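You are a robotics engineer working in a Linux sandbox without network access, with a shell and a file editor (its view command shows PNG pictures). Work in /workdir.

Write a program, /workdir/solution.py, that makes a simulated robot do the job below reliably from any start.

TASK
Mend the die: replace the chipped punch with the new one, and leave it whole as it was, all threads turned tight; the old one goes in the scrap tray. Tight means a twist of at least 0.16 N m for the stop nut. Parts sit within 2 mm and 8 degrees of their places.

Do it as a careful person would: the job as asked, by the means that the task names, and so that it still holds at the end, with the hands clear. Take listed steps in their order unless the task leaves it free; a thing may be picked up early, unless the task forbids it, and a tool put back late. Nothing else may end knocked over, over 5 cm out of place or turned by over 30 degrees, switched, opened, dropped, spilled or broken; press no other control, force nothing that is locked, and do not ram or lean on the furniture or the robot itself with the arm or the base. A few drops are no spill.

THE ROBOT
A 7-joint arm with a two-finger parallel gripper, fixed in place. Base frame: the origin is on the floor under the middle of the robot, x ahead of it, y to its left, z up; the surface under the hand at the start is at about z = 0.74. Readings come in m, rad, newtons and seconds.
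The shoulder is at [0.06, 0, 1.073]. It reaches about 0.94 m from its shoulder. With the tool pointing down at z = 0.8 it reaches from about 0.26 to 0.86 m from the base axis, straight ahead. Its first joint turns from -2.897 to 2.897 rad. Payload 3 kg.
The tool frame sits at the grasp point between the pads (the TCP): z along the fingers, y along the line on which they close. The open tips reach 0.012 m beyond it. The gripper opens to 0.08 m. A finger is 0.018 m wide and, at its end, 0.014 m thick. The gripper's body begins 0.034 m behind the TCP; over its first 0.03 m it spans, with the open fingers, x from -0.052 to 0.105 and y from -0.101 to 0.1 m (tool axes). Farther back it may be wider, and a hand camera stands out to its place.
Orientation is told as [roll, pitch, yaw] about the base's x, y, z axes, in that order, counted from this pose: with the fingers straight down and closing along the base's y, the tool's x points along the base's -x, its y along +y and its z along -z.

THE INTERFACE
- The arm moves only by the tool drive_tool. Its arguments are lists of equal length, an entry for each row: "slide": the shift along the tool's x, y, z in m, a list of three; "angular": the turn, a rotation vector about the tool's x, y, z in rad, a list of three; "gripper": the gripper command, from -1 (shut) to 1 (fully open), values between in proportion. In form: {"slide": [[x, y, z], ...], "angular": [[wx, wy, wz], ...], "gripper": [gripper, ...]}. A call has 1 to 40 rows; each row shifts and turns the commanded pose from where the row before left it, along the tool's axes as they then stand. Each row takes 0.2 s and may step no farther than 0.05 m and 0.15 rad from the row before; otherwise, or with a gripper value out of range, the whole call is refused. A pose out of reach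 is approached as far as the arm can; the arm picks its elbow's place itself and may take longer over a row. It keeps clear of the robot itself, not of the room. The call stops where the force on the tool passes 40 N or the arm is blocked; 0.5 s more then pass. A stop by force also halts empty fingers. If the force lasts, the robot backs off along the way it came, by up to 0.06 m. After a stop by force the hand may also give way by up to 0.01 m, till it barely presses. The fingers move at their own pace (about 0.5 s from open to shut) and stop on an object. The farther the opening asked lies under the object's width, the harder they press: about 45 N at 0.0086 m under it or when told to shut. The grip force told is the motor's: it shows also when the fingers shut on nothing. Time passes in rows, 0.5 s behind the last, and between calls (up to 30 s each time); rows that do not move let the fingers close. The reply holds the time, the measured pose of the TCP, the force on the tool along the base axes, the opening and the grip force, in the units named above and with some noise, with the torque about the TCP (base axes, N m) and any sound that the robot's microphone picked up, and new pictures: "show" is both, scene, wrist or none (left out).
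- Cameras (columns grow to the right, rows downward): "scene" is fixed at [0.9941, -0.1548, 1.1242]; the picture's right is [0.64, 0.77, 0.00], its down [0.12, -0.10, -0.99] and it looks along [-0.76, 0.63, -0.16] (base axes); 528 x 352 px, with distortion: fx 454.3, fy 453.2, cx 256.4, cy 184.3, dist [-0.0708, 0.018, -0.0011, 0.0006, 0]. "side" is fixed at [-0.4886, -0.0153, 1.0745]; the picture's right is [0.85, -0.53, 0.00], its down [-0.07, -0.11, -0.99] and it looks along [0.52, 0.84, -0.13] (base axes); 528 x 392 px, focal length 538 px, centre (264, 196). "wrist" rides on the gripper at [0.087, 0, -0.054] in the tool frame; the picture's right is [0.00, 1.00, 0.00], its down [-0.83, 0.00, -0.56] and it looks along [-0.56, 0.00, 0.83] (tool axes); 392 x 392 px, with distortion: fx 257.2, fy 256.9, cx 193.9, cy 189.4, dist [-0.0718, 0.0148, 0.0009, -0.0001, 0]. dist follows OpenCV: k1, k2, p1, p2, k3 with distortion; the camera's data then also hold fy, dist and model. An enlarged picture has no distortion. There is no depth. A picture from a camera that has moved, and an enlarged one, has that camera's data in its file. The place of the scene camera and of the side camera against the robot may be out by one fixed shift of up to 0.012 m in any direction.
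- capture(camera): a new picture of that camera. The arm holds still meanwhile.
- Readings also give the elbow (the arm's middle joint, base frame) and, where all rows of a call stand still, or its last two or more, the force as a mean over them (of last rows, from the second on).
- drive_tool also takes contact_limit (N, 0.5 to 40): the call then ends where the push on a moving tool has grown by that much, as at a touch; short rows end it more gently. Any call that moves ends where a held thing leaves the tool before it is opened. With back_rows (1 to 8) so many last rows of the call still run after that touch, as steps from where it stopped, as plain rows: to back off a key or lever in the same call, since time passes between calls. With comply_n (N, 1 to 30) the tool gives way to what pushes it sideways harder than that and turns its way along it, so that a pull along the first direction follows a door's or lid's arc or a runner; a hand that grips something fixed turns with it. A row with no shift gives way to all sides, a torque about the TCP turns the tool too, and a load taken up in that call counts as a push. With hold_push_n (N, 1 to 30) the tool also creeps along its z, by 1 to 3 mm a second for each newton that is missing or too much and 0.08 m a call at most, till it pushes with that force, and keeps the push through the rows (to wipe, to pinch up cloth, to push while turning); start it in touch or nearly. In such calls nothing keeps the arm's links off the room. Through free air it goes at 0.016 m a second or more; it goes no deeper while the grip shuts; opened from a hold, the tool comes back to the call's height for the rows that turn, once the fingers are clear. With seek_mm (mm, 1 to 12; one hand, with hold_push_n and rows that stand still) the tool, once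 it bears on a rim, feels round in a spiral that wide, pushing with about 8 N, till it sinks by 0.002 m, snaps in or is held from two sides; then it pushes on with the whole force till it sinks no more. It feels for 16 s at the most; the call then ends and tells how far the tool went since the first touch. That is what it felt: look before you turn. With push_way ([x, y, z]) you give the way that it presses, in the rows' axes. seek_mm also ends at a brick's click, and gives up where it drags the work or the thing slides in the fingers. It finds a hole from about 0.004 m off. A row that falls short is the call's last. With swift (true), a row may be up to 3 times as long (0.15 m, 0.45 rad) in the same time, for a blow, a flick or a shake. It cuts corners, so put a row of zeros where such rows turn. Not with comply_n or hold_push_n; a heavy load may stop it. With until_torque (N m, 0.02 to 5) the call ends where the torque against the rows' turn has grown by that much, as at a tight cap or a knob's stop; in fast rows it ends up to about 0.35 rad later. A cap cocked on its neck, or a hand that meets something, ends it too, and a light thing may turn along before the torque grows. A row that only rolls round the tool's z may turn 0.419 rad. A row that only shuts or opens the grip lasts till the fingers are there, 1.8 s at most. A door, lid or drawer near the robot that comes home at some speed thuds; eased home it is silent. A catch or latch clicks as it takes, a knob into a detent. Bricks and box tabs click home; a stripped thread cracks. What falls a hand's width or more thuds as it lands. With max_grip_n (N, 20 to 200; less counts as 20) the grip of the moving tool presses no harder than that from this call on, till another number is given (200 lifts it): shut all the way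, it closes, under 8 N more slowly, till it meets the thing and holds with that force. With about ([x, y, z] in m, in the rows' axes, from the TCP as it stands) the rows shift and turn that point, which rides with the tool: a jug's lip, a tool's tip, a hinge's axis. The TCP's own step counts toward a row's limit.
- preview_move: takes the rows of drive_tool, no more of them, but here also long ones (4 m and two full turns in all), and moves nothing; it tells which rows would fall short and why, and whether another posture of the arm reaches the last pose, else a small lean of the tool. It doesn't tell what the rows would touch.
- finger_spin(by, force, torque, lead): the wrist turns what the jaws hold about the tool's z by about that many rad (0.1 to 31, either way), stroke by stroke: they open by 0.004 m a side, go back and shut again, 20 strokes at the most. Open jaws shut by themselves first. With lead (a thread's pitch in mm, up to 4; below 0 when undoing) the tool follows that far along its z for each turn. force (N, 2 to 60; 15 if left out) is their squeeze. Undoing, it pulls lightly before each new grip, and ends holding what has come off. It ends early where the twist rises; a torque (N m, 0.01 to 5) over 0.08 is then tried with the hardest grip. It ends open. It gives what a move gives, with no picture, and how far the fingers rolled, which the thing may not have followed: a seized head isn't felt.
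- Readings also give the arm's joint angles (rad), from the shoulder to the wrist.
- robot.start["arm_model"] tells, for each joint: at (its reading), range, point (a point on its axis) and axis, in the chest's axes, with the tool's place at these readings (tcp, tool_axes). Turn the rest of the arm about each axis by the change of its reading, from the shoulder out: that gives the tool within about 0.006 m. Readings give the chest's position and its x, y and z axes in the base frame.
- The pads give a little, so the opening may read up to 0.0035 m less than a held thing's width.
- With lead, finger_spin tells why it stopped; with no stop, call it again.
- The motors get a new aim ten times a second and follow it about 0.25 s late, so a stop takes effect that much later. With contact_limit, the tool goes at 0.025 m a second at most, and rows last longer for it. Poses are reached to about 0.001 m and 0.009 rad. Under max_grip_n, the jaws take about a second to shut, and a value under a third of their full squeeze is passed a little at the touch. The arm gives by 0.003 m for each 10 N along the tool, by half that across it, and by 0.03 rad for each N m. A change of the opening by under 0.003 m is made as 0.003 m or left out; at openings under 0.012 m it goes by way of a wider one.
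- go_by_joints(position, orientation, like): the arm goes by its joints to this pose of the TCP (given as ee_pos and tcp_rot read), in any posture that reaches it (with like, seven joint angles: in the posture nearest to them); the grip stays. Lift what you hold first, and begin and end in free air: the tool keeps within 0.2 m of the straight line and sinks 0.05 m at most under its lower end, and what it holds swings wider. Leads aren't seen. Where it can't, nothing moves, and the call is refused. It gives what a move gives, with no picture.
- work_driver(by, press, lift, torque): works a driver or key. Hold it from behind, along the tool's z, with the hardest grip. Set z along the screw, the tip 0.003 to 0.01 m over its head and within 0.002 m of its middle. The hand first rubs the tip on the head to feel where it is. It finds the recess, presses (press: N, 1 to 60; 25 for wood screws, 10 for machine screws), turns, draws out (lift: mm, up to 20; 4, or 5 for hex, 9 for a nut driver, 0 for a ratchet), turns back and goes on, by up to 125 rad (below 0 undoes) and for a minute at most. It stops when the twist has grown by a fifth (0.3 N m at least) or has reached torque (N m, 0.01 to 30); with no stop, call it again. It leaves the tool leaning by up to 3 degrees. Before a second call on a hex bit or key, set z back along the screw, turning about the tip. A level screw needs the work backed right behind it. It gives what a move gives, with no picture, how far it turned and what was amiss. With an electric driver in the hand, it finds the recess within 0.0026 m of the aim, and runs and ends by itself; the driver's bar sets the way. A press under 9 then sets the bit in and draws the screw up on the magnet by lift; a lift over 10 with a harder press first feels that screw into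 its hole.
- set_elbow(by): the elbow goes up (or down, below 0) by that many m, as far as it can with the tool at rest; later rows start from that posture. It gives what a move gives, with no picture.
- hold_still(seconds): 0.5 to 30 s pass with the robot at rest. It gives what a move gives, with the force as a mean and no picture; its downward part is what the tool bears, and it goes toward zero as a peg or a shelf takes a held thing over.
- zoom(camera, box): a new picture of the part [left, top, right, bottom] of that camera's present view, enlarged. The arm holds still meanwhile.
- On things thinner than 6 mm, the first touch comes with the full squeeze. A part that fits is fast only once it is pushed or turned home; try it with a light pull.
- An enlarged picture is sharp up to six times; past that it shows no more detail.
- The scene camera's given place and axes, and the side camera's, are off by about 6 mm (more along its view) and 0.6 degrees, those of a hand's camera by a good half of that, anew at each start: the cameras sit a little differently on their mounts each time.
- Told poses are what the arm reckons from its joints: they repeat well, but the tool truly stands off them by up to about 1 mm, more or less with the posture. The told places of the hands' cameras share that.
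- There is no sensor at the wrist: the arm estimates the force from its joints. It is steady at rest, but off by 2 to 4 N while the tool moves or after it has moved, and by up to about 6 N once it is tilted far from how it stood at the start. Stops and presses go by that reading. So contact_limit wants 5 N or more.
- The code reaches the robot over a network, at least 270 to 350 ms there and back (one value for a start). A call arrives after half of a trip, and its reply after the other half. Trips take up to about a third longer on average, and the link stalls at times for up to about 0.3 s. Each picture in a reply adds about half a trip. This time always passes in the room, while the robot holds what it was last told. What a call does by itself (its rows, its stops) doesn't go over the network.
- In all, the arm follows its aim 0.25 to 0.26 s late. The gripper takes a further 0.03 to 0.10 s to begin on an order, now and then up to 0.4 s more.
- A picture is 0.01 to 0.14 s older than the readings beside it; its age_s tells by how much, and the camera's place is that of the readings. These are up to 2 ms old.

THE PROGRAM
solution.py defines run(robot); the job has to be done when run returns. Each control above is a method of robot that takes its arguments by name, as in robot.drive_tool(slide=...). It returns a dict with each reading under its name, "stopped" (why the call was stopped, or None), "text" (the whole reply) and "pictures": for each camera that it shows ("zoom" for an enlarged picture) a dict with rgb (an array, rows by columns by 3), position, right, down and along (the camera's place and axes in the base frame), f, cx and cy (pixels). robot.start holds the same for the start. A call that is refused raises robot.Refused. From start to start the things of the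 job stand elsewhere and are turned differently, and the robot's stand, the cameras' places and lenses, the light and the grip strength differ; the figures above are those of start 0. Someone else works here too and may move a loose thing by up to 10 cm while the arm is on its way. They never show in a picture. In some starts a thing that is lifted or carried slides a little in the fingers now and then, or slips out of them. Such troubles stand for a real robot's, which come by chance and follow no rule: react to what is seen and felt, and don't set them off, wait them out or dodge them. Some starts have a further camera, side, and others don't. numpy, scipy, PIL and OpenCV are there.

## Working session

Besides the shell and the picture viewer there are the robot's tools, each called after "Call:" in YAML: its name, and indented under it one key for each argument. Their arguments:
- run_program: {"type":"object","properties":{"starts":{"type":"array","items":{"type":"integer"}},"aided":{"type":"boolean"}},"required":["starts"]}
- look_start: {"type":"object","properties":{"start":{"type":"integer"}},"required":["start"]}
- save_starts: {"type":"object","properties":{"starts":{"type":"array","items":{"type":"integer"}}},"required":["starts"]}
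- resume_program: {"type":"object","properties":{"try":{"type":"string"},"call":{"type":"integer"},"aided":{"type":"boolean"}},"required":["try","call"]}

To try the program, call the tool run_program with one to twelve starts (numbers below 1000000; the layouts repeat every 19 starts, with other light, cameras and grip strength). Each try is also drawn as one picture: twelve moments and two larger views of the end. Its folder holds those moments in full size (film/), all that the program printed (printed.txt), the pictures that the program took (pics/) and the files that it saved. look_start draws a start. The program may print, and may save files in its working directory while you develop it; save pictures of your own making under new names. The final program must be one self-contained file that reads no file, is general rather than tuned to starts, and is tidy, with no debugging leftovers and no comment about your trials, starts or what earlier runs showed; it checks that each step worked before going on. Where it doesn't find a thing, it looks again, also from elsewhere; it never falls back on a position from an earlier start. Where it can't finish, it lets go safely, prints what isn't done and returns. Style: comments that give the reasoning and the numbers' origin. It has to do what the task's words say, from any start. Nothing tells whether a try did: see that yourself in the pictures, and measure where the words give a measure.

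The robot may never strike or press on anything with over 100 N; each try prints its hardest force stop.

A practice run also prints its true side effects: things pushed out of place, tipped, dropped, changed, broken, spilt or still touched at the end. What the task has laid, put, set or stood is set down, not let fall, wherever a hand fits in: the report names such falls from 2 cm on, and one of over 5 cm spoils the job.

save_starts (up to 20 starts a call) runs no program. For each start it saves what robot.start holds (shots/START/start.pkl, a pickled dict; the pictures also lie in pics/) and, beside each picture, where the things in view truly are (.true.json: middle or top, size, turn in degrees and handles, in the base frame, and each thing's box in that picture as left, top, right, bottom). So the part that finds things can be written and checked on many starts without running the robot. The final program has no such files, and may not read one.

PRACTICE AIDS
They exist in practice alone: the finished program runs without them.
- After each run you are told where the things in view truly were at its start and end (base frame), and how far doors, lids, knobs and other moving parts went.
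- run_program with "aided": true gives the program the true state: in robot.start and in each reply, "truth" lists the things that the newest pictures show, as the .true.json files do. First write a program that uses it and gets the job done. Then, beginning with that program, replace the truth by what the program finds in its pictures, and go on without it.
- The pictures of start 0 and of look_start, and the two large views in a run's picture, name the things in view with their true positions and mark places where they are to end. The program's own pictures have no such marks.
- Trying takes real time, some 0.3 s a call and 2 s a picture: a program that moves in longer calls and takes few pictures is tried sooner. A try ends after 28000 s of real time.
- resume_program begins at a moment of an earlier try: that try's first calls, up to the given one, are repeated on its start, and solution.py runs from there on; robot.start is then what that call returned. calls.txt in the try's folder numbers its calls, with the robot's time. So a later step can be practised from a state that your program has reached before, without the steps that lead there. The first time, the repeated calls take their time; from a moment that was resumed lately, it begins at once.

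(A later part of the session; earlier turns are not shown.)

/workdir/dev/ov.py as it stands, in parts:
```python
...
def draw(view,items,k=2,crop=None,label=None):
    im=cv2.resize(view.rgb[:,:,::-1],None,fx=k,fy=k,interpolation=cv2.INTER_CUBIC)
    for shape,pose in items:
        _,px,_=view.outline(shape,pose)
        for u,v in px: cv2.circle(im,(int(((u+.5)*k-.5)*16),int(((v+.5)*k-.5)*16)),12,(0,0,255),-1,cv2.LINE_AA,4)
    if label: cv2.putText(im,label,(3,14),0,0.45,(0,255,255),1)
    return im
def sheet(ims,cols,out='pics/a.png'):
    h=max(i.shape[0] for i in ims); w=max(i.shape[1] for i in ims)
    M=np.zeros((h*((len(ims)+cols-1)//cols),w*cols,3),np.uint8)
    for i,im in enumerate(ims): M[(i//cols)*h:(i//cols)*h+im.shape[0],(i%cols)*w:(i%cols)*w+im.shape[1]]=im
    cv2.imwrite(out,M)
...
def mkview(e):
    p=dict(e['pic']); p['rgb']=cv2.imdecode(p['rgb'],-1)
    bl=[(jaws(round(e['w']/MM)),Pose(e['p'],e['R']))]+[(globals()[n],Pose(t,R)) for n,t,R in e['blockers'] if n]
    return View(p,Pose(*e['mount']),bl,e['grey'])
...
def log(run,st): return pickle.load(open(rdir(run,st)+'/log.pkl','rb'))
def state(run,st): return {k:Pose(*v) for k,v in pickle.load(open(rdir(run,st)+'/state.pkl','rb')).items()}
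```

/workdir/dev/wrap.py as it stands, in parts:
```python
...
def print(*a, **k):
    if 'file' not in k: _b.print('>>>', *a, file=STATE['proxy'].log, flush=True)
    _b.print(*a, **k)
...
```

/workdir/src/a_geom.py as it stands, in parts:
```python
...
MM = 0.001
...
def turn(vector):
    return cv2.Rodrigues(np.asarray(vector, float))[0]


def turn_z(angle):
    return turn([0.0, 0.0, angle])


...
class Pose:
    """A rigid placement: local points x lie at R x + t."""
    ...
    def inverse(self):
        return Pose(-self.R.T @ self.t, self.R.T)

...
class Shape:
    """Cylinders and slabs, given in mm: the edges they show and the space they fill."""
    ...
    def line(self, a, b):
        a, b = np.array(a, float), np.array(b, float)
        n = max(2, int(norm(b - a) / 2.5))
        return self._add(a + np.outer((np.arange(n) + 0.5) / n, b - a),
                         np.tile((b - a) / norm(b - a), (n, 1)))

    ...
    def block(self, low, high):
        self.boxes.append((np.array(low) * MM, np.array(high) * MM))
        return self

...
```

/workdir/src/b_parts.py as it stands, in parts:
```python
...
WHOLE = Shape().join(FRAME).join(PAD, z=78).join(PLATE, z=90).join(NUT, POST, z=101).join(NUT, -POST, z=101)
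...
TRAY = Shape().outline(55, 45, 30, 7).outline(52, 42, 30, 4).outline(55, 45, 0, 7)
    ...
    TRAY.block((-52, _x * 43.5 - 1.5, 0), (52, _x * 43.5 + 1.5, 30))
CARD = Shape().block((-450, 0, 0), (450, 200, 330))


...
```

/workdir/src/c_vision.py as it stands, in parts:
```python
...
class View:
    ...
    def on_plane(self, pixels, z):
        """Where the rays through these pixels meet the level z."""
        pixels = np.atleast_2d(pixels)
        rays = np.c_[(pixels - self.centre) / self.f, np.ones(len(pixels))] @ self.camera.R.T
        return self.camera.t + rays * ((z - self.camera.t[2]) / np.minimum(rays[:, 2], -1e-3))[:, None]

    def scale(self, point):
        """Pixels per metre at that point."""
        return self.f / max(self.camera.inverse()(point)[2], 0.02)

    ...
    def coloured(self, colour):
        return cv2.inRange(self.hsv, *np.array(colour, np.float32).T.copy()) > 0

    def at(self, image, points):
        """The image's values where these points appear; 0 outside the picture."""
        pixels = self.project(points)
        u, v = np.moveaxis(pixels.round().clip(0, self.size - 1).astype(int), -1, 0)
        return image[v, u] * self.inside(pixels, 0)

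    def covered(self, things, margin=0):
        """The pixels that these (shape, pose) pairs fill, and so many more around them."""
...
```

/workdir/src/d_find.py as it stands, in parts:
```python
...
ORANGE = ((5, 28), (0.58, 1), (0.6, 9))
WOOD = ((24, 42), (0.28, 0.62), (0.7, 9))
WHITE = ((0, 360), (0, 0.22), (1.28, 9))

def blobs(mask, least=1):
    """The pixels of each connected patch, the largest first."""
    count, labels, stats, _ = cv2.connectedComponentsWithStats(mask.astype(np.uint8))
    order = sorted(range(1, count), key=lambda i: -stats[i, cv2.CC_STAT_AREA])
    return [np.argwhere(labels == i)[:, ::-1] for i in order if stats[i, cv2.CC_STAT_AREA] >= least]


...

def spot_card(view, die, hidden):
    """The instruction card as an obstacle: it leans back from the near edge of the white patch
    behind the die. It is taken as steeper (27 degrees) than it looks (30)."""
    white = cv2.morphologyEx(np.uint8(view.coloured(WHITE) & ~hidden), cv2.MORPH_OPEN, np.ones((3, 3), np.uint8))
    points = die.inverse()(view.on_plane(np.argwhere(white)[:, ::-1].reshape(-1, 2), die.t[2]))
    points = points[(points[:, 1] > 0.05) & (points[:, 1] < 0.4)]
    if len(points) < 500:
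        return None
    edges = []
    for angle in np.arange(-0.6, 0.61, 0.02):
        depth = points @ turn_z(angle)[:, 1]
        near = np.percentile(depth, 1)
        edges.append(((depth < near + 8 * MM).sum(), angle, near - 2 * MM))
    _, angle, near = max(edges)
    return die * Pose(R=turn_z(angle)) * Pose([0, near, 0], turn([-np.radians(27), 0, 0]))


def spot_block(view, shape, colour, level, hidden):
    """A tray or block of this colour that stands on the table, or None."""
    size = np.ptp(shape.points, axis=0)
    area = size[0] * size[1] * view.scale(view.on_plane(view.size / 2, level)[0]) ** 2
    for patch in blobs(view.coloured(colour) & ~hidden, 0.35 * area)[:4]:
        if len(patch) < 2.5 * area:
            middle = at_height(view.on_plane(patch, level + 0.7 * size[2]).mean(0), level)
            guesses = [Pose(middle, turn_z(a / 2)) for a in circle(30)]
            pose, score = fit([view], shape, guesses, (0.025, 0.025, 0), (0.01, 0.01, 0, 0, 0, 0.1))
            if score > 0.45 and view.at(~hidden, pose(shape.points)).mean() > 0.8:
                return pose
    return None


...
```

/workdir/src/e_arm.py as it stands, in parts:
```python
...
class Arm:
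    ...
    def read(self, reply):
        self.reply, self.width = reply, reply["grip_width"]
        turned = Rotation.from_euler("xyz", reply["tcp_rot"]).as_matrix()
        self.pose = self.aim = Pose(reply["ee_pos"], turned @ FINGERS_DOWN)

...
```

View /workdir/pics/a.png

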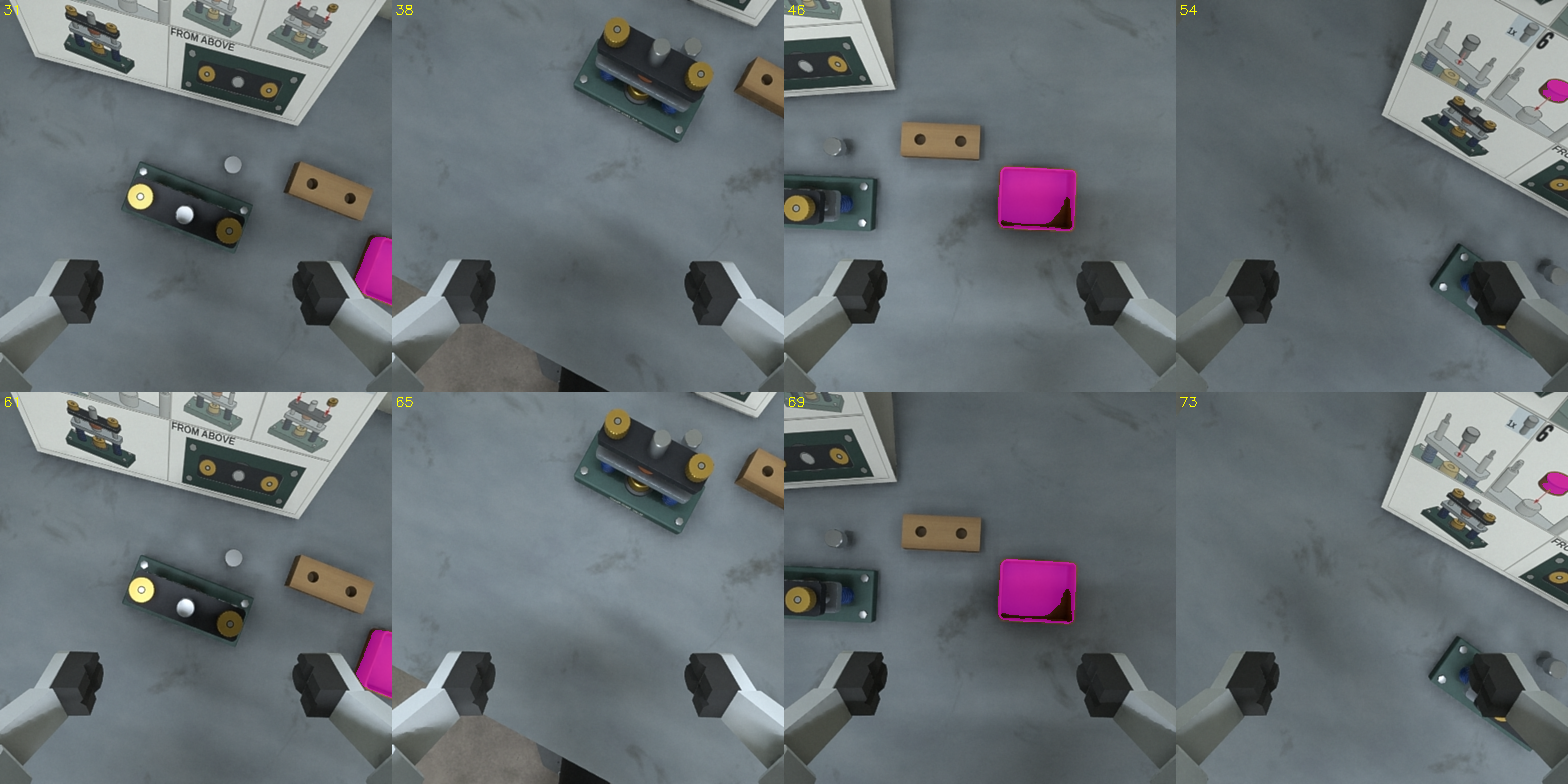

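```bash
cd /workdir && cut -c1-110 runs/016_start36/trace.txt | grep -E "fit (spot|search PUNCH 0\.[5-9])|zoom.*overlook" | head -30; cat > dev/t9.py <<'E'
exec(open('dev/ov.py').read())
L=log('016',36); S=state('016',36)
ims=[]
for e in L:
    if e['n']==46:
        v=mkview(e); 
        print([(f[0],f[1],round(f[3],2)) for f in e['fits']])
        level=S['die'].t[2]
        size=np.ptp(TRAY.points,axis=0); area=size[0]*size[1]*v.scale(v.on_plane(v.size/2,level)[0])**2
        print(area,[len(b) for b in blobs(v.coloured(ORANGE),20)], S['card'].t, S['card'].heading, S['die'].t)
        h=v.covered([(CARD,S['card'])]); im=draw(v,[],2); im[cv2.resize(h.astype(np.uint8),None,fx=2,fy=2)>0]//=2
        ims.append(im)
    if e['n']==31:
        v=mkview(e); h=v.covered([(CARD,S['card'])]); im=draw(v,[],2); im[cv2.resize(h.astype(np.uint8),None,fx=2,fy=2)>0]//=2
        ims.append(im)
sheet(ims,2)
E
python dev/t9.py
```

```text
31 zoom search/overlooks/overlook/_logged/look 
38 zoom search/overlooks/overlook/_logged/look 
46 zoom search/overlooks/overlook/_logged/look 
   fit spot_block TRAY 0.93 at [ 0.7789 -0.0245  0.7403] moved [ 22.4 -12.3   0. ] tilt 0.0 turn [ 0.   0.  90
   fit search PUNCH 0.50 at [0.7656 0.0079 0.7488] moved [ 26.8 -20.4  -0. ] tilt 81.2 turn [ 88.9   0.8 -14.5
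   fit search PUNCH 0.52 at [ 0.769  -0.0666  0.7489] moved [ 29.  -35.3   0. ] tilt 79.8 turn [ 90.2  -0.5 -1
   fit search PUNCH 0.51 at [ 0.7694 -0.0656  0.7488] moved [26.6 -4.7 -0. ] tilt 81.6 turn [ 88.4   1.2 -14.2
54 zoom search/overlooks/overlook/_logged/look 
   fit search PUNCH 0.63 at [0.908  0.5799 0.7488] moved [ 24.8 -44.   -0. ] tilt 87.1 turn [168.8   0.1 -18.7
61 zoom <genexpr>/overlooks/overlook/_logged/look 
65 zoom <genexpr>/overlooks/overlook/_logged/look 
69 zoom <genexpr>/overlooks/overlook/_logged/look 
   fit spot_block TRAY 0.94 at [ 0.7791 -0.0249  0.7403] moved [ 22.5 -13.2   0. ] tilt 0.0 turn [ 0.  0. 90.]
73 zoom <genexpr>/overlooks/overlook/_logged/look 
77 zoom <genexpr>/overlooks/overlook/_logged/look 
81 zoom <genexpr>/overlooks/overlook/_logged/look 
   fit spot_block TRAY 0.90 at [ 0.7761 -0.0227  0.7403] moved [28.5 -5.5  0. ] tilt 0.0 turn [ 0.   0.  89.6]
85 zoom <genexpr>/overlooks/overlook/_logged/look 
89 zoom <genexpr>/overlooks/overlook/_logged/look 
93 zoom <genexpr>/overlooks/overlook/_logged/look 
   fit spot_block TRAY 0.88 at [ 0.7765 -0.0236  0.7403] moved [26.9 -5.7  0. ] tilt 0.0 turn [ 0.  0. 90.]
   fit spot_block STAND 0.49 at [ 0.7061 -0.4835  0.7403] moved [26.3 18.9  0. ] tilt 0.0 turn [ 0.   0.  -0.1
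[('TRAY', array([ 0.7789, -0.0245,  0.7403]), 0.93)]
4037.796105831073 [4111] [0.8386 0.2942 0.7403] -1.7703103564878575 [0.7594 0.3102 0.7403]
```

View /workdir/pics/a.png

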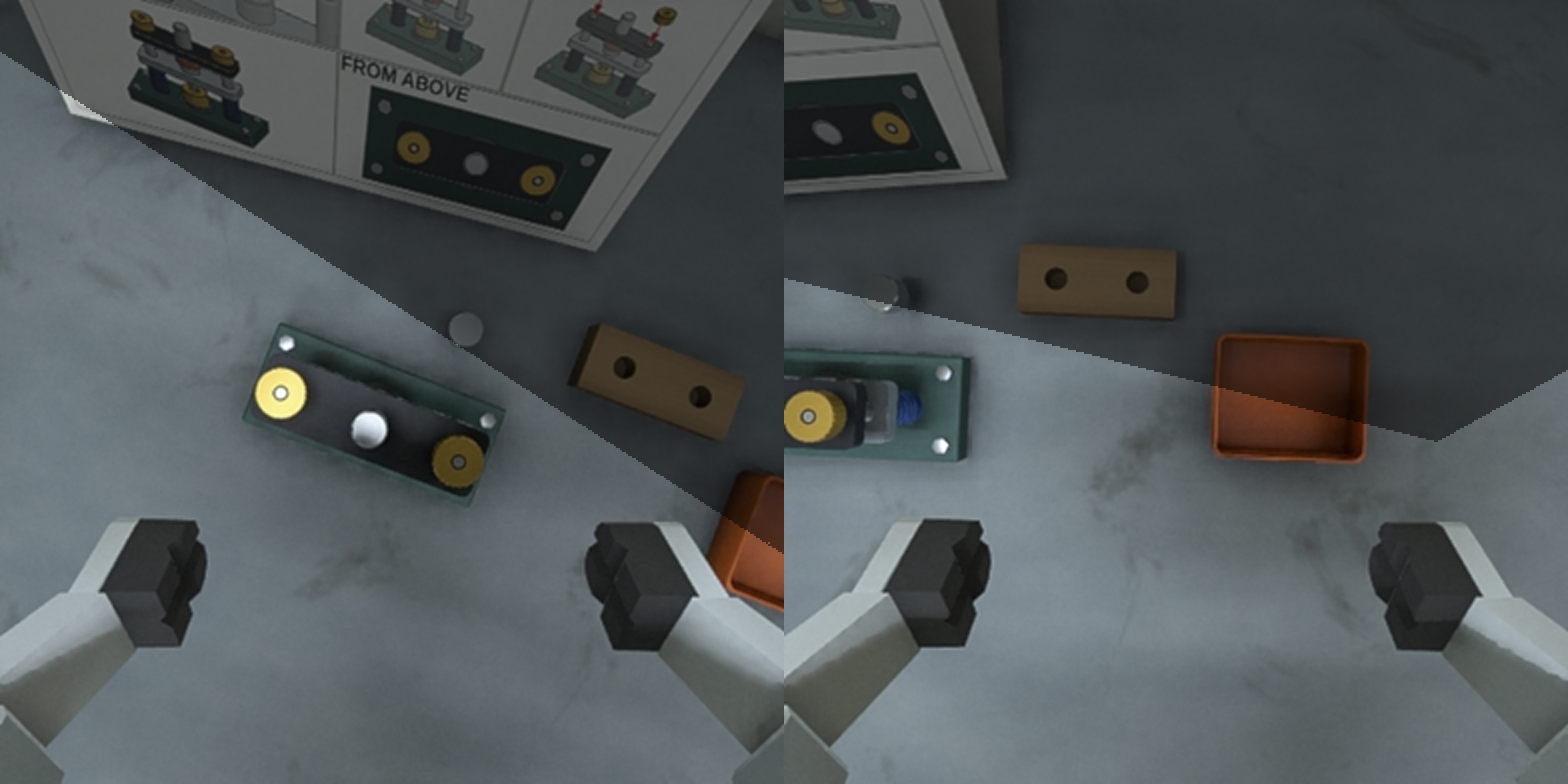

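```bash
cd /workdir && python - <<'E'
import re
s=open('src/d_find.py').read()
a=s.index('def spot_card'); b=s.index('def spot_block')
s=s[:a]+'''def spot_card(view, die, hidden):
    """Shape and pose of the instruction card, an obstacle behind the die. Its foot is the nearest
    long, straight step from grey to white; its drawings show shorter ones farther back."""
    xs, ys = np.arange(-0.45, 0.45, 0.004), np.arange(0.05, 0.35, 0.002)
    lattice = np.stack(np.meshgrid(xs, ys, [0], indexing="ij"), -1)[:, :, 0]
    lines = []
    for angle in np.arange(-0.5, 0.51, 0.01):
        frame = die * Pose(R=turn_z(angle))
        light, seen = view.at(view.log.min(-1), frame(lattice)), view.at(~hidden, frame(lattice))
        step = (light[:, 2:] - light[:, :-2] > 0.12) & seen[:, 2:] & seen[:, :-2]
        lines += [(step[:, i].sum(), ys[i], frame, np.flatnonzero(step[:, i]), seen[:, i]) for i in range(len(ys) - 2)]
    longest = max(line[0] for line in lines)
    if longest < 25:
        return None
    nearest = min(line[1] for line in lines if line[0] > 0.7 * longest)
    _, y, frame, hits, seen = max((line for line in lines if line[1] < nearest + 0.015), key=lambda line: line[0])
    # It may go on wherever the table is not seen to be bare. It leans back by 30 degrees.
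    bare = np.flatnonzero(np.convolve(seen & ~np.isin(np.arange(len(xs)), hits), np.ones(5), "same") == 5)
    middle = np.median(hits)
    left, right = xs[max(bare[bare < middle], default=0)], xs[min(bare[bare > middle], default=-1)]
    return Shape().block((left / MM, 0, 0), (right / MM, 200, 330)), frame * Pose([0, y, 0], turn([-0.47, 0, 0]))


'''+s[b:]
s=s.replace("WHITE = ((0, 360), (0, 0.22), (1.28, 9))","WHITE = ((0, 360), (0, 0.22), (1.28, 9))")
open('src/d_find.py','w').write(s)
s=open('src/b_parts.py').read()
s=s.replace("CARD = Shape().block((-450, 0, 0), (450, 200, 330))\n","")
open('src/b_parts.py','w').write(s)
E
cat > dev/t9.py <<'E'
exec(open('dev/ov.py').read())
ims=[]
for d in sorted(glob.glob('runs/01[56]_start*')):
    r,st=d[5:8],d.split('start')[1]
    try: L=log(r,st); S=state(r,st)
    except Exception as ex: print(d,ex); continue
    for e in L:
        if e['tag']=='overlook':
            v=mkview(e); die=S['die']; t=time.time()
            h=v.covered(v.blockers,4)|v.covered([(WHOLE,die)],3)
            c=spot_card(v,die,h)
            im=draw(v,[],1,label=st)
            if c:
                rel=die.inverse()*c[1]; print(st,rel.t,round(rel.heading,2),c[0].boxes[0][0][0],c[0].boxes[0][1][0],round(time.time()-t,1))
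                im[v.covered([c])]//=2
            ims.append(im); break
sheet([cv2.resize(i,None,fx=.7,fy=.7,interpolation=cv2.INTER_AREA) for i in ims],6)
E
python dev/t9.py
```

```text
20 [-0.0048  0.1599  0.    ] 0.03 -0.1979999999999998 0.2540000000000006 1.1
23 [0.0123 0.1756 0.    ] -0.07 -0.45 0.16200000000000053 1.1
24 [-0.    0.14  0.  ] 0.0 -0.17399999999999977 0.27400000000000063 1.1
26 [-0.     0.154  0.   ] 0.0 -0.19399999999999978 0.2580000000000006 1.1
31 [-0.0036  0.18    0.    ] 0.02 -0.23799999999999982 0.21400000000000058 1.1
36 [-0.018  0.163  0.   ] 0.11 -0.3019999999999999 0.14600000000000052 1.1
```

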